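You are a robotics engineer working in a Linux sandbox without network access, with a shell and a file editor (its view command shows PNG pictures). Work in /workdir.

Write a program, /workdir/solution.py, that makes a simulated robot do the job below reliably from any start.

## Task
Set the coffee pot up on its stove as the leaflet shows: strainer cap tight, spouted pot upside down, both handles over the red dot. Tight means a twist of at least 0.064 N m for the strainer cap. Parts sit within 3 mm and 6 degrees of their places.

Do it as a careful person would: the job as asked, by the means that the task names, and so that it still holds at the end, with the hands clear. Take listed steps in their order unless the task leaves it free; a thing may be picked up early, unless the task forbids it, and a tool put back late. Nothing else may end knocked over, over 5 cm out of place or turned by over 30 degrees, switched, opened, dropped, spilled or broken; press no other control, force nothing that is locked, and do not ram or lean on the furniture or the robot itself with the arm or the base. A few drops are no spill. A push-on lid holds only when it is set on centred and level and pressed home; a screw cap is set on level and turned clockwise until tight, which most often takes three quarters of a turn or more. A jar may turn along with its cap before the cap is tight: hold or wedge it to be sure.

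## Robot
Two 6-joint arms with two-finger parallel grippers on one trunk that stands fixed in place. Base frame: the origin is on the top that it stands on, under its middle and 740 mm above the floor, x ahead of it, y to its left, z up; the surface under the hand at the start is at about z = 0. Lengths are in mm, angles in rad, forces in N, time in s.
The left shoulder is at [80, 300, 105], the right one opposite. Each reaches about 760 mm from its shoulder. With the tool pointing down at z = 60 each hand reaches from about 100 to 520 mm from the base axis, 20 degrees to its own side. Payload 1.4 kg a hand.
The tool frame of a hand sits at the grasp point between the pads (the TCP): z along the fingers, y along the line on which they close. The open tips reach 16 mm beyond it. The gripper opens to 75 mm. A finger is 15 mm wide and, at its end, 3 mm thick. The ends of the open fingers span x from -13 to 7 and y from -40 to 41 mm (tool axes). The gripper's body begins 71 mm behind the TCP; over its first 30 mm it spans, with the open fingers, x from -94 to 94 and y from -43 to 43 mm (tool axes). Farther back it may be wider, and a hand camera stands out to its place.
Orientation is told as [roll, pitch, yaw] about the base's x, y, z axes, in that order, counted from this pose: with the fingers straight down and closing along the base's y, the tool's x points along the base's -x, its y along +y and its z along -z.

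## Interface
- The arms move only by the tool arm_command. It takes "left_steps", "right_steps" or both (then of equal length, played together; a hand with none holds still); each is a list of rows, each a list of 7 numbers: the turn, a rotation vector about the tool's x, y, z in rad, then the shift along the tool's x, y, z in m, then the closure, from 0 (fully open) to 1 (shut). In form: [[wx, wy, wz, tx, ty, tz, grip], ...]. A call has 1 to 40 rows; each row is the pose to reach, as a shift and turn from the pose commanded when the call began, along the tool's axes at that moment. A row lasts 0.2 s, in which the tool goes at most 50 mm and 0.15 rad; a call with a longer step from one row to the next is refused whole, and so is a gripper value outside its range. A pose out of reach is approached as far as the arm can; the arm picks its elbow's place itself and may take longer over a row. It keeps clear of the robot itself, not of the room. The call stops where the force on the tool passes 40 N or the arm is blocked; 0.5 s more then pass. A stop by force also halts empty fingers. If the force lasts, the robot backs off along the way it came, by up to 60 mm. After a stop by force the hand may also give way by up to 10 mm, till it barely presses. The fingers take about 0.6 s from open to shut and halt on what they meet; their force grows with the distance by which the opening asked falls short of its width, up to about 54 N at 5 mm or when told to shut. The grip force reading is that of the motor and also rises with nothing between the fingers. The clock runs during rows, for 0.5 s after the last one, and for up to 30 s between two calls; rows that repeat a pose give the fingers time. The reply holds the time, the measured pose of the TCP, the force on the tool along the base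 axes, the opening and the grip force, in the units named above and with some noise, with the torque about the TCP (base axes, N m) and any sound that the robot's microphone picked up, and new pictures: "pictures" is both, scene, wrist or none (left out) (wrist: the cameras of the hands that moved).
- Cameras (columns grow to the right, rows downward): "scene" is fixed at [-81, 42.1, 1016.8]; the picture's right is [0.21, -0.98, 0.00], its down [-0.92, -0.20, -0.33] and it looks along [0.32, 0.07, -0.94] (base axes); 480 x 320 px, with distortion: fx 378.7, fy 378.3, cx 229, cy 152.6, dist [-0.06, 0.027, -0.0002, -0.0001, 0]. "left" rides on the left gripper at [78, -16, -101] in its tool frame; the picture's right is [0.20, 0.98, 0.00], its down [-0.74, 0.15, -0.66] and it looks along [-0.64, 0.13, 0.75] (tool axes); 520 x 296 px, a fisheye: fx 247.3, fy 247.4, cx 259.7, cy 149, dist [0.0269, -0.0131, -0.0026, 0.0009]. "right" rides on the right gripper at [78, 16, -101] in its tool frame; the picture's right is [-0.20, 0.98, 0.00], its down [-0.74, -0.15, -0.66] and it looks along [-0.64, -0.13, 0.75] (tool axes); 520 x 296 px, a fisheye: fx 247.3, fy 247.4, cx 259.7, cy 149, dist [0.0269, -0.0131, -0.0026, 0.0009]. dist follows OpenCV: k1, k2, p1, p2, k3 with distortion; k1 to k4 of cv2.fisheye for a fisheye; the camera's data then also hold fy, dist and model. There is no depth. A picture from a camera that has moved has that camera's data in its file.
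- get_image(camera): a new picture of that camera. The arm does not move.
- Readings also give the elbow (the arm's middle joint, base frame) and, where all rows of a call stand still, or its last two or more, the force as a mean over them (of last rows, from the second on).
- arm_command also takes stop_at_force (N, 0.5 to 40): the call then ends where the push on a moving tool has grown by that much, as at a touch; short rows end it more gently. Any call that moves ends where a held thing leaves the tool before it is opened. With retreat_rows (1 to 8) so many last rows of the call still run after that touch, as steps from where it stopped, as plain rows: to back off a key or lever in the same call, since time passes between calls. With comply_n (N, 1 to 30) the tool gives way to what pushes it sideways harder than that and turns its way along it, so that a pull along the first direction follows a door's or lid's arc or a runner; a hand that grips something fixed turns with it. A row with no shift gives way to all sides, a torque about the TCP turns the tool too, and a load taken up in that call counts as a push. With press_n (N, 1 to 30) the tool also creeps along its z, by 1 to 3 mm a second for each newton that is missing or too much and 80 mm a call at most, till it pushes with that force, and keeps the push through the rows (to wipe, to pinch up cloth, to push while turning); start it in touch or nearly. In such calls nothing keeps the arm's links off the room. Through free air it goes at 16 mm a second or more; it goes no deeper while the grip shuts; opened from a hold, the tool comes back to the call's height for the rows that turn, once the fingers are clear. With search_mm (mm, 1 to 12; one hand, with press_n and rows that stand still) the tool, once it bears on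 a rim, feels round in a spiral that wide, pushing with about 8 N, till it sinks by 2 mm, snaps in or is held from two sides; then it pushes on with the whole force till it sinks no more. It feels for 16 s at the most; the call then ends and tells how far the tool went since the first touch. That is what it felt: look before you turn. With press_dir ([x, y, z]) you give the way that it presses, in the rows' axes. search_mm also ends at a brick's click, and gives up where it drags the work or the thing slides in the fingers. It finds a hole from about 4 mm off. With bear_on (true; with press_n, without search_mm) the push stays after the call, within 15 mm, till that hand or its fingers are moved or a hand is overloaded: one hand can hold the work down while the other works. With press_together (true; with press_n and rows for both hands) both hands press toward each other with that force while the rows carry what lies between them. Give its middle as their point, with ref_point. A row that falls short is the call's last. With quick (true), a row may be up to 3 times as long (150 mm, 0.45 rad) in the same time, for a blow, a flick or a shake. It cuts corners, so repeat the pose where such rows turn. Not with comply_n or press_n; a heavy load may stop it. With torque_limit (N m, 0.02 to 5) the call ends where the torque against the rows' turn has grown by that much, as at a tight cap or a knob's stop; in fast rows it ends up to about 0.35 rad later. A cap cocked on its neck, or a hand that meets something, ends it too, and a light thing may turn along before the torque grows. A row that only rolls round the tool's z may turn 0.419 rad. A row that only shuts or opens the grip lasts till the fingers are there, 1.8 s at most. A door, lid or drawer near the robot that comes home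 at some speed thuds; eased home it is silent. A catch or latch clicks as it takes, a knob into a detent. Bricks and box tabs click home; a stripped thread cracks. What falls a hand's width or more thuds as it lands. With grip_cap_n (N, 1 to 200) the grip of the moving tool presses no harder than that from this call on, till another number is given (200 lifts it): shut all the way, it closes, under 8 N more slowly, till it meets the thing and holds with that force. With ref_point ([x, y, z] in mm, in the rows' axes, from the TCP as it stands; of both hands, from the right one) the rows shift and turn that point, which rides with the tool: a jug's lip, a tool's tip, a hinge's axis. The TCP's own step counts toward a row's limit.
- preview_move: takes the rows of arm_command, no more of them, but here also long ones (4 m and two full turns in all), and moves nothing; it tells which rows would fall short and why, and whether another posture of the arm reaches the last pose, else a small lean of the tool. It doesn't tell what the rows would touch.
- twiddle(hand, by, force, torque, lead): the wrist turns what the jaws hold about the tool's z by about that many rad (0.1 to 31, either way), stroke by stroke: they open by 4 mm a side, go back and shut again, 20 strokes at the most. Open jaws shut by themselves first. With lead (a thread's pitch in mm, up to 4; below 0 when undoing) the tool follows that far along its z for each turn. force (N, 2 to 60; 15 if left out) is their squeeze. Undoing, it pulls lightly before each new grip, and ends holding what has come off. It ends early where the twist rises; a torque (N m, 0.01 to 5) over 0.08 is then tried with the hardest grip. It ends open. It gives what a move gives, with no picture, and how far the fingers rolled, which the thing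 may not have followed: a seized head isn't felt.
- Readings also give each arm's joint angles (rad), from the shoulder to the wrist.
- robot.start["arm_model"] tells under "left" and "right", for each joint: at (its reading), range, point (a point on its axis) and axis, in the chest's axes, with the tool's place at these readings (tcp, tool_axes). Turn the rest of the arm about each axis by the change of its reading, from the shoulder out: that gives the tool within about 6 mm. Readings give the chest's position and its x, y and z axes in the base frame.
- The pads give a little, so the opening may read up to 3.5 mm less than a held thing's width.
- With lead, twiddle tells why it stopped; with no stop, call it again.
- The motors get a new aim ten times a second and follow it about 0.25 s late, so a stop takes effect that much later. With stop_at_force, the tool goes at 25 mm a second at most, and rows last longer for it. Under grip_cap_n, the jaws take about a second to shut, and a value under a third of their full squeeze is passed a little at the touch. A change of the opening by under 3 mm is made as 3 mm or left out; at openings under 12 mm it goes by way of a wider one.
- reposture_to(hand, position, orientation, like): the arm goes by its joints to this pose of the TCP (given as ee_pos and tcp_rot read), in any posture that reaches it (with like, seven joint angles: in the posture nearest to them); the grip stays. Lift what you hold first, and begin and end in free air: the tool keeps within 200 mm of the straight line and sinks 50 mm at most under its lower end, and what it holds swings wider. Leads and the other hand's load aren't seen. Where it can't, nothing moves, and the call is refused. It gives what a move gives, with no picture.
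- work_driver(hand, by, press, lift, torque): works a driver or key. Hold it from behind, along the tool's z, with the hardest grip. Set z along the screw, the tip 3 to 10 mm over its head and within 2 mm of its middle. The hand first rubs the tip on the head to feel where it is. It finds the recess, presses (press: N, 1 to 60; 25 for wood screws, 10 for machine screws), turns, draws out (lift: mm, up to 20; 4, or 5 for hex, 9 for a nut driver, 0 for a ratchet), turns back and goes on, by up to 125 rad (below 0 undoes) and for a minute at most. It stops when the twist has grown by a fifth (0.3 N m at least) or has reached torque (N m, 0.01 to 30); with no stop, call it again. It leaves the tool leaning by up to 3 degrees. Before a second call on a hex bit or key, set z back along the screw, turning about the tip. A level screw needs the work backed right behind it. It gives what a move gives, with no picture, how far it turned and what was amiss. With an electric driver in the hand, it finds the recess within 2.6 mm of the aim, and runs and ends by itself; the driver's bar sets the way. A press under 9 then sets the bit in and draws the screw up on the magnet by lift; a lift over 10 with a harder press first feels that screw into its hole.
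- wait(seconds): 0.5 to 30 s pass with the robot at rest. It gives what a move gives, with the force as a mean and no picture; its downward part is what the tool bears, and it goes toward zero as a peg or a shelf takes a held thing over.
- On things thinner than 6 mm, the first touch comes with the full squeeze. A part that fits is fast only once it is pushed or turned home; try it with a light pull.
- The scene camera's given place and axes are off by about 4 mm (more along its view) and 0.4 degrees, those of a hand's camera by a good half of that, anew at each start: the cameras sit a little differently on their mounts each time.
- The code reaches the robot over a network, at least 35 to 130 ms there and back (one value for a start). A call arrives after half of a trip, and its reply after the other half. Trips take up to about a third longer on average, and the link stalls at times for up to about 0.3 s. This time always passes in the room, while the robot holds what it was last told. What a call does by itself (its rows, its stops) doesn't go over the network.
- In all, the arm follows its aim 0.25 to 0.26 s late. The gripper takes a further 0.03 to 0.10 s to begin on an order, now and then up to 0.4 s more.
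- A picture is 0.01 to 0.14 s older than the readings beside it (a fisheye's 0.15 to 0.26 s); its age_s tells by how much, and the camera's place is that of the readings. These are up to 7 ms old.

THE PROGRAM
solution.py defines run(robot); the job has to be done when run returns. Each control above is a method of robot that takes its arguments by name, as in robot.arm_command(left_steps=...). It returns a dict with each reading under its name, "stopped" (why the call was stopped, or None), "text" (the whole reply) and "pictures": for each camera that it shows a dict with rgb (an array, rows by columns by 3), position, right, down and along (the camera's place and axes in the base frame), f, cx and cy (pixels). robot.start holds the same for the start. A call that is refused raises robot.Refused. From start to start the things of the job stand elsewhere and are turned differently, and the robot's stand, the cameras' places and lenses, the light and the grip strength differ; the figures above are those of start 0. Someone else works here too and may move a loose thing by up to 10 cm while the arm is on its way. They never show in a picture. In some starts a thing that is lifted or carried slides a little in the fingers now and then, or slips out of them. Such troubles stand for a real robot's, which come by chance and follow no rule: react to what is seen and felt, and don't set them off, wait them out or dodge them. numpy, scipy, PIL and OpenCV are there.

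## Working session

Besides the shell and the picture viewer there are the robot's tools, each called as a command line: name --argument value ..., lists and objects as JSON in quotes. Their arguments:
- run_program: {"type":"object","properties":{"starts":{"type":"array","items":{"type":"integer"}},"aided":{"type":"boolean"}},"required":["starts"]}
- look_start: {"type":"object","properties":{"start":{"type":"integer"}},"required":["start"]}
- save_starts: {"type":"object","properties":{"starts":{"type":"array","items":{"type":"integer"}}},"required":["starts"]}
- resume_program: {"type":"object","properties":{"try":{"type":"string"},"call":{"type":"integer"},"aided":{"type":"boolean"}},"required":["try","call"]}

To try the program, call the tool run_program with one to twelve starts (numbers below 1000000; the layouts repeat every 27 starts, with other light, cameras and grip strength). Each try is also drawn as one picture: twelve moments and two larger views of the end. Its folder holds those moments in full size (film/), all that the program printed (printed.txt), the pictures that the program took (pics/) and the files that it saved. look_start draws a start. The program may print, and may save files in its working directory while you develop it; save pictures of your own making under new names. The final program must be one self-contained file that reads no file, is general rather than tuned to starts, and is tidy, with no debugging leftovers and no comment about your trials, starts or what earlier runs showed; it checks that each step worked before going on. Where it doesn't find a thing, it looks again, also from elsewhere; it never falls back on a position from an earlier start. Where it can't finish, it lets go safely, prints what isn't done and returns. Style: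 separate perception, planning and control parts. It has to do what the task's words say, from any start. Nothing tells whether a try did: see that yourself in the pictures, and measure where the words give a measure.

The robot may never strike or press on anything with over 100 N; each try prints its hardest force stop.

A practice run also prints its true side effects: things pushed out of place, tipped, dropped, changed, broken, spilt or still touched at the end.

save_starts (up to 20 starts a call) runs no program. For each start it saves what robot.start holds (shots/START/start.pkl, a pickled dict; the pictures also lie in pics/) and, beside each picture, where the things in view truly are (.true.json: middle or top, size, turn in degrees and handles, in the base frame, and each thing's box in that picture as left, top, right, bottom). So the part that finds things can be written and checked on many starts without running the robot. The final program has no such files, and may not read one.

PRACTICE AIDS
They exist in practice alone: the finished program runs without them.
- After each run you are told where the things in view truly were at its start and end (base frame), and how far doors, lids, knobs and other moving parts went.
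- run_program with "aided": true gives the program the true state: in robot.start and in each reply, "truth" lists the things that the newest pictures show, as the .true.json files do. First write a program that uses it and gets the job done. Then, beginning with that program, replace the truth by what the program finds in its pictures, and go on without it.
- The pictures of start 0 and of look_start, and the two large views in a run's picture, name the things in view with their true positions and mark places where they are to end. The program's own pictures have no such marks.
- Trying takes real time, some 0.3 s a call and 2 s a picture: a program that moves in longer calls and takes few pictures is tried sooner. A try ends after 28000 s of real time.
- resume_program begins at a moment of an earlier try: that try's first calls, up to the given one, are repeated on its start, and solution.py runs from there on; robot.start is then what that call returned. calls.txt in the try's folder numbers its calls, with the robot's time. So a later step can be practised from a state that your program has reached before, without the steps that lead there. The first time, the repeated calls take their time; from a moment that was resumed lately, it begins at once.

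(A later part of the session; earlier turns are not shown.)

```bash
cd /workdir && cat src/4_tracking.py src/5_eyes.py
```

```text
# ======================================================================================
# Perception: fitting a thing's edges in a close picture
# ======================================================================================

# pose: the thing in the camera's frame. information, pull: the normal equations of a twist
# from that pose. support: the share of the edges that was found. surprise: the squared
# distance from the guess, in standard deviations.
Fit = namedtuple("Fit", "pose information pull support count surprise")

# These edges show only against some backgrounds or from close by, so they count for no support.
FAINT = ("foot", "close")


class Outline:
    """The points on a thing's edges that can be seen from an eye, in the thing's frame."""

    def __init__(self, edges, eye, is_on_table):
        parts = []
        for group, edge in enumerate(edges):
            points, outward = edge.points, edge.outward
            if edge.side == "rod":
                outward = unit(np.cross(edge.tangent, eye - points)) * outward.sum(1)[:, None]
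                points = points + outward
            view = unit(eye - points)
            facing = (view * unit(outward)).sum(1)
            is_seen = {"far": facing < -0.02, "near": facing > 0.05, "foot": (facing > 0.05) & (not is_on_table),
                       "close": norm(eye - points) < 170}.get(edge.side, facing < 2)
            is_seen &= (view[:, 2] > 0.1) | (edge.side == "rod")
            labels = np.tile([group, edge.channel, edge.sign, edge.side in FAINT], (len(points), 1))
            points = points + edge.drift * facing[:, None] * outward
            parts.append(np.hstack([points, outward, edge.tangent, labels])[is_seen])
        self.rows = np.vstack(parts)

    def keep(self, which):
        self.rows = self.rows[which]

    @property
    def points(self):
        return self.rows[:, :3]

    @property
    def groups(self):
        return self.rows[:, 9].astype(int)

    @property
    def is_faint(self):
        return self.rows[:, 12] > 0

    def trace(self, picture, in_camera):
        """The points' pixels, their normals, and how a twist moves them along these."""
        points = carry(in_camera, self.points)
        pixels = picture.pixels(points)
        slopes = np.stack([picture.pixels(points + 0.1 * axis) - pixels for axis in in_camera[:3, :3].T], -1) * 10
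        along = unit(np.einsum("nij,nj->ni", slopes, self.rows[:, 6:9]))
        normals = along[:, ::-1] * (1, -1)
        normals *= np.sign(np.einsum("ni,nij,nj->n", normals, slopes, self.rows[:, 3:6]))[:, None]
        shifts = np.einsum("ni,nij->nj", normals, slopes)
        return pixels, normals, np.hstack([shifts, np.cross(self.points, shifts)])

    def steps(self, picture, pixels, normals, reach):
        """Offsets along the normals, and at each the step in the picture that the edge should make."""
        offsets = np.arange(-reach - 3, reach + 3.1, 0.5)
        spots = (pixels[:, None, None] + offsets[:, None, None] * normals[:, None, None]
                 + np.array([[-1], [0], [1]]) * (normals[:, ::-1] * (1, -1))[:, None, None])
        profiles = np.zeros(spots.shape[:2])
        for channel in set(self.rows[:, 10]):
            which = self.rows[:, 10] == channel
            profiles[which] = sample(picture.channels[int(channel)], spots[which]).mean(-1)
        signs = self.rows[:, 11:12]
        steps = np.where(signs == 0, 6 * gaussian_filter1d(profiles, 1.8, axis=1, order=2),
                         2 * signs * gaussian_filter1d(profiles, 1.4, axis=1, order=1))
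        return offsets[6:-6], (steps * (sample(picture.usable, spots[:, :, 1]) > 0.99))[:, 6:-6]


def best_twist(offsets, steps, slopes, spread):
    """Searches, by ever closer random draws, for the twist that lays the most points on edges."""
    random = np.random.default_rng(0)
    merit = np.clip(steps / 9, 0, 1)
    root = np.linalg.cholesky(spread + 1e-10 * np.eye(6))
    slopes = slopes @ root
    draws = np.vstack([np.zeros(6), 1.3 * random.normal(size=(2500, 6))])
    for blur in (3, 2, 1.5, 1, 0.5):
        cells = np.round((slopes @ draws.T - offsets[0]) * 2).astype(int).clip(-1, len(offsets))
        table = np.pad(gaussian_filter1d(merit, blur, axis=1), ((0, 0), (0, 1)))
        scores = np.take_along_axis(table, cells, 1).sum(0) - 0.25 * (draws ** 2).sum(1)
        best = draws[np.argsort(-scores)[:25]]
        jitter = random.multivariate_normal(np.zeros(6), 0.4 * np.cov(best.T) + 1e-4 * np.eye(6), 500)
        draws = np.vstack([best, np.repeat(best, 20, 0) + jitter])
    return root @ draws[0]


def nearest_edges(offsets, steps):
    """For each point the offset of the best step near it, and whether there is one."""
    rows = np.arange(len(steps))
    inner = steps[:, 1:-1]
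    is_peak = (inner >= steps[:, :-2]) & (inner > steps[:, 2:]) & (inner > 3.5)
    peak = np.argmax(is_peak * inner * np.exp(-0.5 * (offsets[1:-1] / 1.2) ** 2), 1)
    before, top, after = (steps[rows, peak + k] for k in range(3))
    fine = 0.25 * (before - after) / np.minimum(before - 2 * top + after, -1e-6)
    return np.where(is_peak[rows, peak], offsets[peak + 1] + fine, 9.0), is_peak[rows, peak]


def fit_edges(picture, outline, guess, spread):
    """Fits an outline, from a guess of its pose in the camera with a covariance."""
    pixels, normals, slopes = outline.trace(picture, guess)
    doubt = np.sqrt(np.einsum("ni,ij,nj->n", slopes, spread, slopes).max())
    fitted = guess
    if doubt > 0.5:
        reach = int(min(3.5 * doubt + 2, 20))
        fitted = guess @ from_twist(best_twist(*outline.steps(picture, pixels, normals, reach), slopes, spread))
    biases = np.eye(outline.groups.max() + 1)[outline.groups]
    for tolerance in (1.5, 1.0, 0.6, 0.45, 0.45):
        pixels, normals, slopes = outline.trace(picture, fitted)
        misses, is_found = nearest_edges(*outline.steps(picture, pixels, normals, 3))
        weights = is_found / (1 + (misses / tolerance) ** 2) / 0.6 ** 2
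        columns = np.hstack([slopes, 0.2 * biases, 0.1 * normals])
        normal = (columns.T * weights) @ np.column_stack([columns, misses])
        side = np.linalg.solve(normal[6:, 6:-1] + np.eye(len(normal) - 6), normal[6:])
        reduced = normal[:6] - normal[:6, 6:-1] @ side
        information, pull = reduced[:, :6], reduced[:, -1]
        moved = to_twist(inverse(guess) @ fitted)
        twist = np.linalg.solve(np.eye(6) + spread @ information, spread @ pull - moved)
        fitted, pull = fitted @ from_twist(twist), pull - information @ twist
    moved = to_twist(inverse(guess) @ fitted)
    surprise = moved @ np.linalg.solve(spread + 1e-10 * np.eye(6), moved)
    is_shown = (sample(picture.usable, pixels) > 0.99) & ~outline.is_faint
    support = (np.abs(misses[is_shown]) < 0.8).sum() / max(is_shown.sum(), 10)
    return Fit(fitted, information, pull, support, int(is_shown.sum()), surprise)


# ======================================================================================
# Perception: the estimate of where everything truly is
# ======================================================================================

def spread_of(across, up, tilt, yaw):
    return np.array([across, across, up, tilt, tilt, yaw])


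JOINT_PLAY = np.array([0.002, 0.002, 0.002, 0.004, 0.004, 0.004])
ARM_ERRORS = {
    "base": spread_of(15, 6, 0.015, 0.012), "camera": np.array([2, 2, 2, 0.004, 0.004, 0.004]),
    "offset": np.array([0.03, 0.03, 0.03, 0.05, 0.05, 0.05]), "play": JOINT_PLAY,
    "gain": np.full(6, 0.003), "sag": np.array([0, 0.004, 0.004, 0.01, 0.01, 0.01])}


def gravity_torques(tool, points, axes):
    """Roughly what the arm's own weight puts on each joint, in N m."""
    centres = np.array([(points[1] + points[2]) / 2, (points[2] + points[3]) / 2, points[3], points[4],
                        0.6 * points[5] + 0.4 * tool[:3, 3]])
    weights = np.array([0.01, 0.009, 0.004, 0.004, 0.008])
    beyond = np.triu(np.ones((6, 5)), -1) * weights
    levers = beyond @ centres - beyond.sum(1)[:, None] * points
    return levers[:, 0] * axes[:, 1] - levers[:, 1] * axes[:, 0]


class World:
    """A Kalman filter over the arms' errors and the things' poses.

    Each thing is kept in the frame of its parent: the table (None), a hand or another thing.
    """

    def __init__(self):
        names = [(hand, kind) for hand in HANDS for kind in ARM_ERRORS] + list(THINGS)
        self.slot = {name: slice(6 * k, 6 * k + 6) for k, name in enumerate(names)}
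        self.covariance = np.zeros((6 * len(names), 6 * len(names)))
        self.joints, self.parent, self.value = {}, {}, {}
        for hand, kind in names[:-len(THINGS)]:
            self.value[hand, kind] = np.zeros(6)
            self.loosen((hand, kind), ARM_ERRORS[kind])
        for hand in HANDS:
            self.parent[hand, "base"], self.value[hand, "base"] = None, pose(FOOT[hand])
            self.parent[hand, "camera"], self.value[hand, "camera"] = hand, CAMERA_IN_TOOL[hand]
        for hand in HANDS:
            # Straight ahead of its foot an arm reads its position within a few millimetres.
            ahead = pose(FOOT[hand] + (300, 0, 90), DOWN)
            self.joints[hand] = joints_for(hand, ahead)
            self.correct(hand, None, ahead, np.diag([1, 1, 1, 0, 0, 0]) / 3 ** 2)

    # --- reading the estimate

    def things(self):
        return [name for name in THINGS if name in self.parent]

    def held_by(self, hand):
        return next((name for name in self.things() if self.parent[name] == hand), None)

    def with_riders(self, name):
        """A thing and all that it carries."""
        return [name] + [rider for other in self.things() if self.parent[other] == name
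                         for rider in self.with_riders(other)]

    def joint_terms(self, hand, q):
        return {"offset": 1.0, "play": 1.0, "gain": q - (0, 0.3, 1.3, 1.2, pi / 2, 0),
                "sag": gravity_torques(*arm_chain(hand, q))}

    def joint_error(self, hand, q):
        return sum(term * self.value[hand, kind] for kind, term in self.joint_terms(hand, q).items())

    def tool_at(self, hand, q):
        """The true pose of the tool at these joint readings."""
        return self.value[hand, "base"] @ pose(-FOOT[hand]) @ tool_pose(hand, q + self.joint_error(hand, q))

    def joints_at(self, hand, tool):
        """The joint readings at which the tool truly has this pose; None beyond reach."""
        true = joints_for(hand, pose(FOOT[hand]) @ inverse(self.value[hand, "base"]) @ tool)
        if true is None:
            return None
        return true - self.joint_error(hand, true - self.value[hand, "offset"])

    def pose_of(self, name):
        if name is None:
            return np.eye(4)
        if name in HANDS:
            return self.tool_at(name, self.joints[name])
        return self.pose_of(self.parent[name]) @ self.value[name]

    def slopes_of(self, name):
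        """How the errors of the estimate twist a frame, in its own axes."""
        if name is None:
            return np.zeros((6, len(self.covariance)))
        if name in HANDS:
            q = self.joints[name]
            true = q + self.joint_error(name, q)
            tool = tool_pose(name, true)
            slopes = adjoint(inverse(tool) @ pose(FOOT[name])) @ self.slopes_of((name, "base"))
            by_joint = np.kron(np.eye(2), tool[:3, :3].T) @ jacobian(name, true)
            for kind, term in self.joint_terms(name, q).items():
                slopes[:, self.slot[name, kind]] = by_joint * term
            return slopes
        slopes = adjoint(inverse(self.value[name])) @ self.slopes_of(self.parent[name])
        slopes[:, self.slot[name]] += np.eye(6)
        return slopes

    def relative(self, name, seen_from):
        """The pose of one frame in another, with its slopes."""
        between = inverse(self.pose_of(seen_from)) @ self.pose_of(name)
        return between, self.slopes_of(name) - adjoint(inverse(between)) @ self.slopes_of(seen_from)

    def doubt(self, name, seen_from):
        slopes = self.relative(name, seen_from)[1]
        return slopes @ self.covariance @ slopes.T

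    # --- changing it

    def loosen(self, name, spread):
        self.covariance[self.slot[name], self.slot[name]] += np.diag(np.square(spread))

    def put(self, name, parent, local, spread):
        """Forgets what was known of a thing's pose and starts anew."""
        self.parent[name], self.value[name] = parent, local
        self.covariance[self.slot[name]] = self.covariance[:, self.slot[name]] = 0
        self.loosen(name, spread)

    def hand_over(self, name, parent):
        """From now on the thing moves with another parent."""
        local, slopes = self.relative(name, parent)
        change = np.eye(len(self.covariance))
        change[self.slot[name]] = slopes
        self.covariance = change @ self.covariance @ change.T
        self.parent[name], self.value[name] = parent, local

    def rest(self, name, height, play):
        """Takes in that a part stands level on its parent, at a height and about on its axis."""
        seated = upright(z=height, yaw=yaw_of(self.value[name]))
        self.correct(name, self.parent[name], seated, np.diag(spread_of(play, 0.25, 0.003, np.inf) ** -2))

    def move_joints(self, hand, q):
        """Takes in new readings. The play in a joint is renewed as it turns."""
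        kept = np.exp(-np.abs(q - self.joints[hand]) / 0.15)
        slot = self.slot[hand, "play"]
        self.joints[hand] = q
        self.value[hand, "play"] = self.value[hand, "play"] * kept
        self.covariance[slot] *= kept[:, None]
        self.covariance[:, slot] *= kept
        self.loosen((hand, "play"), JOINT_PLAY * np.sqrt(1 - kept ** 2))

    def correct(self, name, seen_from, measured, information, pull=np.zeros(6)):
        """Takes in a measurement of one frame's pose in another."""
        total = np.zeros(len(self.covariance))
        for _ in range(3):
            between, slopes = self.relative(name, seen_from)
            miss = to_twist(inverse(between) @ measured) + slopes @ total
            shared = self.covariance @ slopes.T
            gain = shared @ np.linalg.inv(np.eye(6) + information @ slopes @ shared)
            change = gain @ (information @ miss + pull) - total
            total += change
            for key, value in self.value.items():
                step = change[self.slot[key]]
                self.value[key] = value @ from_twist(step) if value.ndim == 2 else value + step
        self.covariance -= gain @ information @ shared.T
        self.covariance = (self.covariance + self.covariance.T) / 2


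# ======================================================================================
# Perception: from pictures to the estimate
# ======================================================================================

CANS = ("boiler", "pot")
TABLE_AREA = (-200, -860, 760, 860)
SEARCH_ORDER = {"stove": 0.48, "burner": 0.28, "boiler": 0.45, "pot": 0.45, "basket": 0.4, "cap": 0.38}
SLIPPED = spread_of(3, 4, 0.1, 0.12)


def on_table(across, yaw):
    """The doubt about a thing that stands on the table."""
    return spread_of(across, 0.05, 0.0005, yaw)


class Eyes:
    """Keeps the estimate up to date from pictures."""

    def __init__(self, world):
        self.world = world
        self.opening = dict.fromkeys(HANDS, FULL_OPENING)
        self.wood = {}
        self.leaflet = None
        self.confirmed = set()
        self.mistakes = []

    @property
    def fixtures(self):
        beside = [] if self.leaflet is None else [solid.placed(self.leaflet) for solid in LEAFLET_SOLIDS + [WALL]]
        return MAST + ARM_STANDS + beside

    def balls_of(self, hand):
        return arm_balls(hand, self.world.joints[hand], finger_balls(self.opening[hand]), self.world.pose_of(hand))

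    def solids_of(self, name):
        frame = self.world.pose_of(name)
        return [solid.placed(frame) for solid in THINGS[name].solids]

    def prepare(self, camera, data):
        """The picture, with what the robot and the fixtures hide marked in it."""
        picture = Picture(data, self.wood.get(camera))
        self.wood[camera] = picture.wood
        if camera in HANDS:
            self.world.move_joints(camera, joints_for(camera, picture.pose @ inverse(CAMERA_IN_TOOL[camera])))
            picture.pose = self.world.pose_of((camera, "camera"))
            picture.mask_fingers(inverse(self.world.value[camera, "camera"]), self.opening[camera])
        else:
            for hand in HANDS:
                picture.mask_balls(self.balls_of(hand))
            picture.mask_solids(MAST + ARM_STANDS)
        return picture

    def find_leaflet(self, picture):
        found = find(picture, picture.materials(), LEAFLET_PATCHES, (-500, -1000, 1000, 1000), 12, 90, 0.2)[0]
        if found.score > 0.2:
            self.leaflet = upright(found.x, found.y, 0, found.yaw)

    def materials_in(self, picture):
        """The materials in a picture, but for those that are printed on the leaflet."""
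        usable = picture.usable.copy()
        if self.leaflet is not None:
            picture.mask_solids([solid.placed(self.leaflet) for solid in LEAFLET_SOLIDS])
        materials, picture.usable = picture.materials(), usable
        return materials

    def scan(self, picture, doubt):
        """Searches the whole table for the things that are not known yet."""
        materials, fixtures = self.materials_in(picture), SolidSet(self.fixtures)
        for name in [name for name in SEARCH_ORDER if name not in self.world.things()]:
            kinds = CANS if name in CANS else [name]
            finds = [found for kind in kinds for found in find(
                picture, materials, THINGS[kind].patches, TABLE_AREA, 4, 48 if THINGS[kind].has_yaw else 1, count=5)]
            for found in sorted(finds, reverse=True):
                place = upright(found.x, found.y, 0, found.yaw)
                is_mistake = any(other in kinds and norm(spot - place[:2, 3]) < 30 for other, spot in self.mistakes)
                if (found.score > SEARCH_ORDER[name] and not is_mistake and not self.is_taken(place, name)
                        and fixtures.distances(np.array([[found.x, found.y, 15]])).min() > 10):
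                    self.world.put(name, None, place, on_table(doubt, 0.12))
                    break

    def forget(self, name):
        """Gives up a thing's place. A find that was never confirmed is not taken again."""
        if name not in self.confirmed:
            self.mistakes.append((name, self.world.pose_of(name)[:2, 3]))
        for lost in self.world.with_riders(name):
            self.confirmed.discard(lost)
            del self.world.parent[lost]

    def unevenness(self, picture, name):
        """How mottled a can's top is: the boiler is open there, the pot shows its flat bottom."""
        points = np.vstack([ring(radius, 60, radius) for radius in range(3, 25, 3)])
        pixels = picture.project(carry(self.world.pose_of(name), points))
        is_shown = sample(picture.usable, pixels) > 0.99
        light = np.log(sample(cv2.GaussianBlur(picture.channels[BLUE], (0, 0), 1), pixels, 1.0))[is_shown]
        x, y, _ = points[is_shown].T
        terms = np.column_stack([x ** 0, x, y, x * x, x * y, y * y])
        return np.abs(light - terms @ np.linalg.lstsq(terms, light, rcond=None)[0]).mean()

    def outline_of(self, name, picture, in_camera):
        """The thing's edges that nothing hides."""
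        eye = inverse(in_camera)[:3, 3]
        outline = Outline(THINGS[name].edges, eye, self.world.parent[name] is None)
        points = carry(picture.pose @ in_camera, outline.points)
        is_hidden = sample(picture.usable, picture.project(points)) < 0.5 if len(points) else np.zeros(0, bool)
        for solid in THINGS[name].solids:
            is_hidden |= solid.hides(outline.points, eye, -1.5)
        for other in set(self.world.things()) - {name}:
            for solid in self.solids_of(other):
                is_hidden |= solid.hides(points, picture.pose[:3, 3], 0.5)
        outline.keep(~is_hidden)
        return outline

    def fit(self, name, picture, guess, spread):
        outline = self.outline_of(name, picture, guess)
        if (~outline.is_faint).sum() < 12 or norm(guess[:3, 3]) > 450:
            return None
        return fit_edges(picture, outline, guess, spread)

    def observe(self, hand, picture, wanted):
        """Fits what a hand's picture shows, and searches for the wanted things. Returns those found."""
        world, seen = self.world, set()
        for name in dict.fromkeys([*wanted, *(name for name in THINGS if name in self.confirmed)]):
            is_loose = world.parent[name] is None
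            is_sure = np.trace(world.doubt(name, (hand, "camera"))[:3, :3]) < 8 ** 2
            is_seen = (is_sure or not is_loose) and self.follow(hand, picture, name)
            if not is_seen and name in wanted:
                is_seen = self.seek(hand, picture, name) if is_loose else self.follow(hand, picture, name, SLIPPED)
            if is_seen:
                seen.add(name)
        return seen

    def follow(self, hand, picture, name, shift=np.zeros(6)):
        """Fits a thing about where it is expected, allowing for a shift. Tells whether it is there."""
        world, camera = self.world, (hand, "camera")
        picture.pose = world.pose_of(camera)
        fit = self.fit(name, picture, world.relative(name, camera)[0], world.doubt(name, camera) + np.diag(shift ** 2))
        if fit is None or fit.support < (0.7 if shift.any() else 0.5) or fit.surprise > 30:
            return False
        world.loosen(name, shift)
        world.correct(name, camera, fit.pose, fit.information, fit.pull)
        return True

    def seek(self, hand, picture, name, reach=130):
        """Searches the table round a thing's last place for it, and fits it there."""
        world, camera, thing = self.world, (hand, "camera"), THINGS[name]
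        picture.pose = world.pose_of(camera)
        x, y = world.pose_of(name)[:2, 3]
        for found in find(picture, self.materials_in(picture), thing.patches,
                          (x - reach, y - reach, x + reach, y + reach), 3, 60 if thing.has_yaw else 1, count=3):
            place = upright(found.x, found.y, 0, found.yaw if thing.has_yaw else yaw_of(world.pose_of(name)))
            if found.score < 0.2 or self.is_taken(place, name):
                continue
            guess = inverse(picture.pose) @ place
            fit = self.fit(name, picture, guess, self.spread_after_find(name, camera, guess))
            if fit and fit.support > 0.55:
                miss = to_twist(inverse(world.relative(name, camera)[0]) @ fit.pose)
                expected = world.doubt(name, camera) + np.diag(spread_of(0.5, 2, 0.03, 0.03) ** 2)
                if miss @ np.linalg.solve(expected, miss) > 16:
                    world.put(name, None, place, on_table(60, 0.6))
                world.correct(name, camera, fit.pose, fit.information, fit.pull)
                return True
        return False

    def is_taken(self, place, name):
        """Whether another thing is known to be there."""
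        solids = [solid for other in self.world.things() if other != name and self.world.parent[other] is None
                  for solid in self.solids_of(other)]
        return bool(solids) and SolidSet(solids).distances(carry(place, [(0, 0, 10)])).min() < 12

    def spread_after_find(self, name, camera, guess):
        """What stays in doubt once it is known where in the picture a thing shows."""
        top = pose((0, 0, THINGS[name].patches[0][1][0, 2]))
        ray = inverse(guess @ top)[:3, 3]
        across = (np.eye(3) - np.outer(unit(ray), unit(ray))) @ adjoint(inverse(top))[:3]
        information = across.T @ across / 3 ** 2 + np.diag([0, 0, 0, 0, 0, 1 / 0.08 ** 2])
        spread = self.world.doubt(name, camera) + np.diag(on_table(60, 0.6) ** 2)
        return np.linalg.solve(np.eye(6) + spread @ information, spread)
```

```bash
cd /workdir && cat src/6_planning.py
```

```text
# ======================================================================================
# Planning
# ======================================================================================

JOINT_MARGIN = 0.04
ROUTE_MARGIN = 12.0
LEANS = (-0.15, 0.0, 0.12, 0.25, 0.38, 0.52, 0.68, 0.85)
TURNS = np.arange(36) * 2 * pi / 36

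# hold: the tool's pose in the part's frame. goal: where the part goes.
Transfer = namedtuple("Transfer", "merit hand hold goal")


def stance(position, yaw, lean, bank=0.0):
    """A pose of the tool. With lean, the camera's side is lower and the fingers point ahead."""
    return pose(position, rot_z(yaw) @ rot_y(-lean) @ rot_x(bank) @ DOWN)


def to_polar(hand, tool):
    """Swing, radius, height, yaw from the radius, lean and bank, round the arm's foot."""
    x, y, z = tool[:3, 3] - FOOT[hand]
    axes, swing = tool[:3, :3] @ DOWN, atan2(y, x)
    return np.array([swing, hypot(x, y), z, wrap(atan2(axes[1, 0], axes[0, 0]) - swing),
                     asin(axes[2, 0]), atan2(axes[2, 1], axes[2, 2])])


def from_polar(hand, polar):
    swing, radius, z, yaw, lean, bank = polar
    return stance(FOOT[hand] + (radius * cos(swing), radius * sin(swing), z), swing + yaw, lean, bank)


def backed_off(tool, distance):
    return tool @ pose((0, 0, -distance))


def straight_line(start, end, step=6.0):
    """Poses from one to another, without the first."""
    twist = to_twist(inverse(start) @ end)
    count = int(max(norm(twist[:3]), 150 * norm(twist[3:])) / step) + 1
    return [start @ from_twist(twist * k / count) for k in range(1, count + 1)]


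def hold_on(name, turn, lean):
    """The tool's pose in the frame of a part that it holds."""
    part = PARTS[name]
    height = part.tip_height + part.depth * cos(lean) + 5.5 * abs(sin(lean))
    return stance((0, 0, height), turn, lean) @ pose((-1, 0, part.depth - 15.5))


class Space:
    """What one arm, with what it holds, has to keep clear of."""

    def __init__(self, eyes, hand, opening=None, without=()):
        world = self.world = eyes.world
        self.hand = hand
        self.fingers = finger_balls(eyes.opening[hand] if opening is None else opening)
        held = [name for name in world.with_riders(hand)[1:] if name not in without]
        self.load = np.vstack([np.zeros((0, 3))] + [solid.placed(world.relative(name, hand)[0]).outline()
                                                    for name in held for solid in THINGS[name].solids])
        things = [solid for name in world.things() if name not in (*held, *without)
                  for solid in eyes.solids_of(name)]
        self.solids = SolidSet(things + eyes.fixtures)
        self.berths = np.array([0] * len(things) + [12] * len(eyes.fixtures))[:, None]
        self.other_arm = None

    def mind_other_arm(self, eyes):
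        self.other_arm = eyes.balls_of(other_hand(self.hand))
        return self

    def joints(self, tool, margin=JOINT_MARGIN):
        q = self.world.joints_at(self.hand, tool)
        return q if q is not None and (q > JOINT_LOW + margin).all() and (q < JOINT_HIGH - margin).all() else None

    def clearance(self, tool, over_table=True):
        """The least gap at a pose of the tool, in mm; far below zero if the arm cannot get there."""
        q = self.joints(tool)
        if q is None:
            return -1000.0
        balls = arm_balls(self.hand, q, self.fingers, tool)
        balls = np.vstack([balls, np.column_stack([carry(tool, self.load), np.zeros(len(self.load))])])
        links, moving, hand = balls[:7], balls[2:], balls[13:]
        gaps = [(self.solids.distances(moving[:, :3]) - self.berths - moving[:, 3]).min(),
                ball_gap(links, hand) - 10]
        if over_table:
            gaps.append((hand[:, 2] - hand[:, 3]).min())
        if self.other_arm is not None:
            gaps.append(ball_gap(moving, self.other_arm) - 20)
        return min(gaps)

    def lowest_point(self, tool):
        return carry(tool, np.vstack([self.load, self.fingers[:, :3]]))[:, 2].min()

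    def leg(self, start, end, margins):
        """The poses between two polar ones, or None if they come nearer to something than the margins."""
        scale = np.array([(start[1] + end[1]) / 2, 1, 1, 110, 150, 150])
        length = norm((end - start) * scale)
        count = int(length / 12) + 1
        tools = [from_polar(self.hand, start + (end - start) * k / count) for k in range(1, count + 1)]
        for k in sorted(range(count - 1), key=lambda k: k % 4):
            gone = length * (k + 1) / count
            if self.clearance(tools[k]) < min(margins[0] + gone / 6, margins[1] + (length - gone) / 6, margins[2]):
                return None
        return tools

    def drawn_in(self, polar):
        """The polar pose, drawn toward the arm's foot until it is in reach."""
        for radius in np.arange(polar[1], min(polar[1], 150) - 1, -15):
            candidate = np.concatenate([polar[:1], [radius], polar[2:]])
            if self.joints(from_polar(self.hand, candidate), 2 * JOINT_MARGIN) is not None:
                return candidate
        return polar

    def detours(self, start, end):
        """Lists of poses to go by: over the loose things first, then lower, higher and at random."""
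        hang = max(polar[2] - self.lowest_point(from_polar(self.hand, polar)) for polar in (start, end))
        is_near = norm(from_polar(self.hand, start)[:3, 3] - from_polar(self.hand, end)[:3, 3]) < 70
        if is_near or min(start[2], end[2]) - hang > 80:
            yield []
        for floor in (85, 110, 150, 60, 200, 30):
            yield [self.drawn_in(np.concatenate([polar[:2], [max(polar[2], floor + hang)], polar[3:]]))
                   for polar in (start, end)]
        yield []
        random = np.random.default_rng(0)
        loose = 0 if len(self.load) else 0.3
        for _ in range(250):
            vias = [start + (end - start) * share + random.normal(size=6) * (0.15, 60, 0, 0.4, loose, 0)
                    for share in sorted(random.uniform(-0.1, 1.1, random.integers(1, 4)))]
            for via in vias:
                via[1], via[2] = max(via[1], 130), random.uniform(30, 230) + hang
            yield [self.drawn_in(via) for via in vias]

    def route(self, start, end, margin=ROUTE_MARGIN):
        """Poses of the tool that lead from one pose to another, keeping a held part level."""
        if self.joints(end, 0.01) is None:
            raise Trouble(f"a pose is out of the {self.hand} arm's reach")
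        ends = [to_polar(self.hand, start), to_polar(self.hand, end)]
        first, last = (min(max(self.clearance(tool), 0) - 1, margin) for tool in (start, end))
        for vias in self.detours(*ends):
            if any(self.clearance(from_polar(self.hand, via)) < min(first, last) for via in vias):
                continue
            stops, tools = [ends[0], *vias, ends[1]], []
            for k in range(len(stops) - 1):
                leg = self.leg(stops[k], stops[k + 1], (first if k < 2 else margin,
                                                        last if k >= len(stops) - 3 else margin, margin))
                if leg is None:
                    break
                tools += leg
            else:
                return tools
        raise Trouble(f"the {self.hand} arm finds no clear way")


def other_hand(hand):
    return HANDS[hand == HANDS[0]]


def ball_gap(some, others):
    return (norm(some[:, None, :3] - others[:, :3]) - some[:, None, 3] - others[:, 3]).min()


def parking_place(space, swing):
    poses = [from_polar(space.hand, (-MIRROR[space.hand] * turn, radius, 235, 0, 0.5, 0))
             for turn in swing + np.array([0, -0.4, 0.4, -0.8, -1.2]) for radius in (235, 205)]
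    return max(poses, key=lambda tool: min(space.clearance(tool), 40))


def lookouts(hand):
    """High poses from which the hand's camera, all in all, sees the table on its side."""
    return [from_polar(hand, (MIRROR[hand] * swing, radius, 190, MIRROR[hand] * yaw, 0.2, 0))
            for swing, radius, yaw in ((0.9, 230, 0.9), (1.3, 200, 1.2), (0.8, 230, 0), (0.1, 260, 0.4),
                                       (0.1, 260, -0.8), (-0.8, 230, -0.8), (0.5, 300, 1.7))]


def views_of(space, point, margin):
    """Poses from which the hand's camera sees a point from above, each with its yaw from the radius."""
    swing = to_polar(space.hand, pose(point))[0]
    views = []
    for turn, lean in itertools.product(np.arange(-4, 5) * 0.4, (0.0, 0.2, 0.4, 0.6, 0.75)):
        for distance in (105, 140, 190, 250):
            tool = stance(point, swing + turn, lean) @ pose((0.3 * distance, 0, -distance))
            if tool[2, 3] > 100 and space.joints(tool, 0.1) is not None and space.clearance(tool) > margin:
                views.append((distance / 100 + 2 * lean, turn, tool))
                break
    return views


def best_view(space, point, margin, turn=0.0):
    views = views_of(space, point, margin)
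    return min(views, key=lambda view: view[0] + abs(view[1] - turn))[2] if views else None


def free_spots(eyes, name):
    """Places on the table with room for a part, those between the arms first."""
    others = set(eyes.world.things()) - set(eyes.world.with_riders(name))
    solids = SolidSet([solid for other in others for solid in eyes.solids_of(other)] + eyes.fixtures)
    spots = lattice(range(140, 361, 20), range(-380, 381, 20), [10])
    room = solids.distances(spots).min(0)
    chosen = []
    for k in np.argsort(norm(spots - (240, 0, 10)) - 3 * np.minimum(room, 110)):
        if room[k] > 55 and all(norm(spots[k] - spot) > 70 for spot in chosen):
            chosen.append(spots[k])
    return [upright(x, y) for x, y, _ in chosen]


def spot_for_held(eyes, hand):
    """A place near by on which a hand can put down what it holds."""
    world, space = eyes.world, Space(eyes, hand)
    name = world.held_by(hand)
    yaw = yaw_of(world.pose_of(name))
    for spot in sorted(free_spots(eyes, name), key=lambda spot: norm(spot[:3, 3] - world.pose_of(name)[:3, 3])):
        for turn in sorted(wrap(TURNS), key=abs):
            place = spot @ upright(yaw=yaw + turn)
            tools = [raised(place, height) @ inverse(world.value[name]) for height in (0, 40, 80)]
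            if min(space.clearance(tool, over_table=False) for tool in tools) > 18:
                return place
    raise Trouble(f"there is no room to put the {name} down")


def level(place):
    return upright(*place[:3, 3], yaw_of(place))


class TransferPlanner:
    """Chooses the hand and the hold with which a part goes from its place to another."""

    HOVER, LIFT = 75.0, 25.0

    def __init__(self, eyes, name):
        self.world, self.name, self.part = eyes.world, name, PARTS[name]
        self.eyes, self.moving = eyes, eyes.world.with_riders(name)
        self.wide = {hand: Space(eyes, hand, FULL_OPENING, self.moving) for hand in HANDS}
        self.narrow = {hand: Space(eyes, hand, self.part.width + 4, self.moving) for hand in HANDS}
        self.holds = self.own_holds()

    def own_holds(self):
        """The holds that leave the part's handle and spout free, with a merit each."""
        solids = THINGS[self.name].solids
        holds = {}
        for k, lean in itertools.product(range(len(TURNS)), LEANS):
            hold = hold_on(self.name, TURNS[k], lean)
            gap = 20.0
            if THINGS[self.name].has_yaw:
                balls = np.vstack([finger_balls(self.part.width), palm_balls("left"), palm_balls("right")])
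                gap = (SolidSet(solids[1:]).distances(carry(hold, balls[:, :3])) - balls[:, 3]).min()
            if gap > 7:
                holds[k, lean] = min(gap, 16) / 2 - 12 * abs(lean - self.part.lean)
        return holds

    def merit_of(self, space, tools, least, enough):
        """Grows with the room round the hand and to the joints' ends; None if there is too little."""
        joints = [space.joints(tool, 2 * JOINT_MARGIN) for tool in tools]
        if any(q is None for q in joints):
            return None
        gap = min(space.clearance(tool, over_table=False) for tool in tools)
        palm = carry(tools[0], palm_balls(space.hand)[:, :3])[:, 2] - palm_balls(space.hand)[:, 3]
        slack = min(min((q - JOINT_LOW).min(), (JOINT_HIGH - q).min()) for q in joints)
        if gap < least or palm.min() < 8:
            return None
        return 8 * (min(gap, enough) - least) / (enough - least) + 20 * min(slack, 0.25)

    def in_the_open(self, hand, tool):
        return self.merit_of(self.wide[hand], [tool, backed_off(tool, self.HOVER), raised(tool, self.LIFT)], 4, 20)

    def on_stove(self, hand, tool):
        least, enough = (-6, 3) if self.name == "burner" else (-3, 1)
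        return self.merit_of(self.narrow[hand], [raised(tool, 2), raised(tool, self.part.entry + 14)], least, enough)

    def options(self, place, judge):
        """The merit of each hand and hold with the part at a place."""
        merits = {(hand, k, lean): judge(hand, place @ hold_on(self.name, TURNS[k], lean))
                  for hand in HANDS if norm(place[:2, 3] - FOOT[hand][:2]) < 680 for k, lean in self.holds}
        return {key: merit + self.holds[key[1:]] / 2 for key, merit in merits.items() if merit is not None}

    def best(self, picks, drops, goal):
        """The best transfer that both ends allow. A round part may arrive turned."""
        best = None
        for (hand, k, lean), merit in picks.items():
            for j in [k] if THINGS[self.name].has_yaw else range(len(TURNS)):
                if (hand, j, lean) in drops and (best is None or merit + drops[hand, j, lean] > best.merit):
                    best = Transfer(merit + drops[hand, j, lean], hand, hold_on(self.name, TURNS[k], lean),
                                    goal @ upright(yaw=TURNS[j] - TURNS[k]))
        return best

    def has_room(self, place):
        points = np.vstack([solid.placed(place).outline() for solid in THINGS[self.name].solids])
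        return self.wide[HANDS[0]].solids.distances(points).min() > 18

    def plan(self, goal):
        """A transfer to the goal or, if no hand can do that in one go, to a spot on the way."""
        picks = self.options(level(self.world.pose_of(self.name)), self.in_the_open)
        drops = self.options(goal, self.on_stove)
        direct = self.best(picks, drops, goal)
        if direct is not None and direct.merit > 14:
            return direct, True
        best = (direct.merit + 6, direct, True) if direct else (-np.inf, None, False)
        for spot in free_spots(self.eyes, self.name)[:14]:
            at_spot = {(hand, k, lean): self.in_the_open(hand, spot @ hold_on(self.name, TURNS[k], lean))
                       for hand, lean in {key[::2] for key in (*picks, *drops)} for k in range(len(TURNS))}
            for turn in range(0, len(TURNS), 2 if THINGS[self.name].has_yaw else len(TURNS)):
                if not self.has_room(spot @ upright(yaw=TURNS[turn])):
                    continue
                there = {(hand, (k - turn) % len(TURNS), lean): merit
                         for (hand, k, lean), merit in at_spot.items() if merit is not None}
                first, second = self.best(picks, there, spot @ upright(yaw=TURNS[turn])), self.best(there, drops, goal)
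                if first and second and min(first.merit, second.merit) > best[0]:
                    best = (min(first.merit, second.merit), first, False)
            if best[0] > 22:
                break
        if best[1] is None:
            raise Trouble(f"no hand can bring the {self.name} to the stove")
        return best[1:]


# A clockwise stroke round the cap: the hand, its lean, and the yaws of the hold from first to last.
Stroke = namedtuple("Stroke", "merit hand lean yaws")


def plan_stroke(eyes, preferred):
    """The longest and most upright stroke that a hand can make, with a liking for one of them."""
    place = pose(eyes.world.pose_of("cap")[:3, 3])
    strokes = []
    for hand, lean in itertools.product(HANDS, LEANS[1:]):
        space = Space(eyes, hand, FULL_OPENING, ["cap"])
        is_free = [space.joints(tool, 0.17) is not None and min(space.clearance(tool), space.clearance(raised(tool, 25))) > 7
                   for tool in (place @ hold_on("cap", yaw, lean) for yaw in TURNS)]
        for first in range(len(TURNS)):
            count = next((n for n in range(17) if not is_free[first - n]), 17)
            yaws = TURNS[first] - TURNS[:count]
            if count > 2:
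                off_middle = abs(space.joints(place @ hold_on("cap", yaws.mean(), lean))[5])
                strokes.append(Stroke(count - 12 * lean - off_middle + 4 * (hand == preferred), hand, lean, yaws))
    if not strokes:
        raise Trouble("no hand can turn the cap")
    return max(strokes, key=lambda stroke: stroke.merit)
```

```bash
cd /workdir && cat src/7_control.py
```

```text
# ======================================================================================
# Control
# ======================================================================================

# The most that a row moves: the TCP in mm, the tool and any joint in rad.
BRISK, CARRYING, GENTLE = (38, 0.125, 0.16), (22, 0.08, 0.11), (5, 0.04, 0.04)
JOINT_STIFFNESS = np.array([80.0, 80.0, 80.0, 10.0, 10.0, 10.0])
MAX_ROWS = 40


class Lag:
    """How far each joint stays behind its command: by a bias, and by friction against its way."""

    def __init__(self):
        self.values = np.column_stack([[0, 0, 0.004, 0, 0, 0], [0.005, 0.009, 0.009, 0.008, 0.005, 0.006]])
        self.covariances = np.tile(np.diag([0.004, 0.002]) ** 2, (6, 1, 1))

    def expected(self, ways):
        return self.values[:, 0] - ways * self.values[:, 1]

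    def loosen(self, bias):
        self.covariances += np.diag([bias, bias / 4]) ** 2

    def learn(self, ways, lags, scatter):
        for j in np.nonzero(ways)[0]:
            row = np.array([1.0, -ways[j]])
            shared = self.covariances[j] @ row
            gain = shared / (row @ shared + scatter ** 2)
            self.values[j] += gain * np.clip(lags[j] - row @ self.values[j], -0.01, 0.01)
            self.covariances[j] -= np.outer(gain, shared)
        self.values[:, 1] = self.values[:, 1].clip(0.001, 0.03)


class Arm:
    """Drives one arm, so that its tool truly gets where it is sent."""

    def __init__(self, robot, eyes, hand):
        self.robot, self.eyes, self.world, self.hand = robot, eyes, eyes.world, hand
        self.lag = Lag()
        self.commanded = None
        self.closure = 0.0
        self.take(robot.start)

    @property
    def joints(self):
        return self.world.joints[self.hand]

    @property
    def tool(self):
        return self.world.pose_of(self.hand)

    @property
    def opening(self):
        return self.eyes.opening[self.hand]

    @property
    def resting_command(self):
        return self.joints - self.lag.expected(0)

    def take(self, reply):
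        """Takes in the readings; the TCP's position is finer than the joint angles."""
        q = np.array(reply[f"{self.hand}_joint angles"], float)[MOVING_JOINTS]
        miss = reply[f"{self.hand}_ee_pos"] - tool_pose(self.hand, q)[:3, 3]
        self.world.move_joints(self.hand, q + np.linalg.pinv(jacobian(self.hand, q)[:3]) @ miss)
        self.eyes.opening[self.hand] = float(reply[f"{self.hand}_gripper_width"])
        self.reply = reply

    def anchor(self):
        """Commands the pose that the arm has, so that its command is known."""
        self.commanded = tool_pose(self.hand, self.resting_command)
        angles = Rotation.from_matrix(self.commanded[:3, :3] @ DOWN).as_euler("xyz")
        try:
            self.take(self.robot.reposture_to(hand=self.hand, position=self.commanded[:3, 3].tolist(),
                                              orientation=angles.tolist()))
        except self.robot.Refused:
            self.lag.loosen(0.01)

    def play(self, commands, closures=None, **options):
        """Sends joint commands as rows."""
        if self.commanded is None:
            self.anchor()
        tools = [tool_pose(self.hand, q) for q in commands]
        closures = [self.closure] * len(tools) if closures is None else closures
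        twists = [to_twist(inverse(self.commanded) @ tool) for tool in tools]
        rows = [[*map(float, twist[3:]), *map(float, twist[:3] / 1000), float(closure)]
                for twist, closure in zip(twists, closures)]
        try:
            reply = self.robot.arm_command(**{f"{self.hand}_steps": rows}, **options)
        except self.robot.Refused as refusal:
            self.commanded = None
            raise Trouble(f"a move of the {self.hand} arm was refused: {refusal}") from refusal
        self.take(reply)
        self.commanded, self.closure = tools[-1], closures[-1]
        if reply["stopped"]:
            self.commanded = None
            raise Trouble(f"the {self.hand} arm was stopped: {reply['stopped']}")

    def timed(self, waypoints, speed):
        """Splits joint waypoints into runs of rows, each with a soft start and end."""
        tools = [tool_pose(self.hand, q) for q in waypoints]
        twists = np.array([to_twist(inverse(a) @ b) for a, b in zip(tools, tools[1:])])
        steps = np.column_stack([norm(twists[:, :3]), norm(twists[:, 3:]), np.abs(np.diff(waypoints, axis=0)).max(1)])
        clock = np.concatenate([[0], np.cumsum((steps / speed).max(1) + 1e-6)])
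        runs = int(max(clock[-1] / (MAX_ROWS - 8), norm(twists[:, 3:]).sum() / 2.8)) + 1
        length = clock[-1] / runs
        count = next(n for n in range(1, MAX_ROWS) if self.paces(n).sum() >= length)
        times = np.cumsum(self.paces(count)) * length / self.paces(count).sum()
        return [np.column_stack([np.interp(run * length + times, clock, joint) for joint in waypoints.T])
                for run in range(runs)]

    @staticmethod
    def paces(count):
        return np.minimum(np.minimum(np.arange(1, count + 1), np.arange(count, 0, -1)) / 3, 1)

    def waypoints(self, tools):
        joints = [self.world.joints_at(self.hand, tool) for tool in tools]
        if any(q is None or (q < JOINT_LOW).any() or (q > JOINT_HIGH).any() for q in joints):
            raise Trouble(f"a pose is out of the {self.hand} arm's reach")
        return np.array(joints)

    def leading(self, start, run):
        """Commands that lead each joint by its lag, and the way in which each joint turns last."""
        commands, ways, turning_point = [], np.zeros(6), start
        for q in run:
            has_moved = (np.abs(q - turning_point) > 0.0004) | ((q - turning_point) * ways > 0)
            ways = np.where(has_moved, np.sign(q - turning_point), ways)
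            turning_point = np.where(has_moved, q, turning_point)
            commands.append(q - self.lag.expected(ways))
        return commands, ways

    def follow(self, tools, speed, is_free=True, look=False):
        """Goes through true poses of the tool; at the end the joints slacken."""
        runs = self.timed(np.vstack([self.joints, self.waypoints(tools)]), speed)
        for run in runs:
            start = self.joints
            commands, ways = self.leading(start, run)
            self.play(commands + [commands[-1], commands[-1], run[-1] - self.lag.expected(0)],
                      **({"pictures": "wrist"} if look and run is runs[-1] else {}))
            if is_free:
                extent = min(norm(run[-1] - start), 0.5)
                self.lag.loosen(0.0004 + 0.004 * extent)
                self.lag.learn(ways, self.joints - commands[-1], 0.003 + 0.008 * extent)

    def go(self, tool, speed=GENTLE, **options):
        self.follow(straight_line(self.tool, tool), speed, **options)

    def press_along(self, tools, push):
        """Follows poses while pressing straight down with a force, which stays on.

        The soft joints turn an offset of their commands into that force. Returns the clockwise
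        twist that the hand then exerts, with the friction of its joints, in N m.
        """
        run = self.waypoints(tools)
        commands = [command - push * jacobian(self.hand, q)[2] / 1000 / JOINT_STIFFNESS
                    for command, q in zip(self.leading(run[0], run)[0], run)]
        self.play(self.ramp_to(commands[0]) + commands[1:] + commands[-1:] * 3)
        return self.reply[f"{self.hand}_wrist_torque"][2]

    def ramp_to(self, command):
        if self.commanded is None:
            self.anchor()
        start = joints_for(self.hand, self.commanded)
        return list(np.linspace(start, command, int(np.abs(command - start).max() / 0.025) + 2)[1:])

    def relax(self):
        """Takes a push off."""
        self.play(self.ramp_to(self.resting_command))

    def set_opening(self, opening, rows=3, **options):
        closures = np.linspace(self.closure, 1 - np.clip(opening / FULL_OPENING, 0, 1), rows + 1)[1:].tolist()
        self.play([self.resting_command] * (rows + 2), closures + closures[-1:] * 2, **options)
        self.lag.loosen(0.002)

    def picture(self):
        """The hand's newest picture."""
        pictures = self.reply.get("pictures") or self.robot.get_image(camera=self.hand)["pictures"]
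        self.reply = {}
        return self.eyes.prepare(self.hand, pictures[self.hand])


class Crew:
    """Both arms, and what is known of the table."""

    def __init__(self, robot):
        self.robot = robot
        self.world = World()
        self.eyes = Eyes(self.world)
        self.arms = {hand: Arm(robot, self.eyes, hand) for hand in HANDS}
        self.last_picture = None

    def space(self, hand):
        return Space(self.eyes, hand).mind_other_arm(self.eyes)

    def hands_by_distance(self, name):
        return sorted(HANDS, key=lambda hand: norm(self.world.pose_of(name)[:3, 3] - FOOT[hand]))

    def travel(self, hand, tool, margin=ROUTE_MARGIN, look=False):
        arm = self.arms[hand]
        speed = CARRYING if self.world.held_by(hand) else BRISK
        arm.follow(self.space(hand).route(arm.tool, tool, margin), speed, look=look)

    def park(self, hand, swing=0.5):
        """Draws an arm up and back, out of the other one's way."""
        tool = parking_place(self.space(hand), swing)
        if norm(to_twist(inverse(self.arms[hand].tool) @ tool)) > 30:
            self.travel(hand, tool, 25)

    def look(self, hand, *wanted):
        """Takes in a picture of a hand's camera. Returns the things that were found in it."""
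        self.last_picture = self.arms[hand].picture()
        return self.eyes.observe(hand, self.last_picture, wanted)

    def view(self, hand, name, turn=0.0, margin=25):
        """Goes to look at a thing from close by. Tells whether it was found; None if out of reach."""
        self.park(other_hand(hand))
        point = carry(self.world.pose_of(name), (0, 0, THINGS[name].height / 2))
        tool = best_view(self.space(hand), point, margin, turn)
        if tool is None:
            return None
        self.travel(hand, tool, margin, look=True)
        return name in self.look(hand, name)
```

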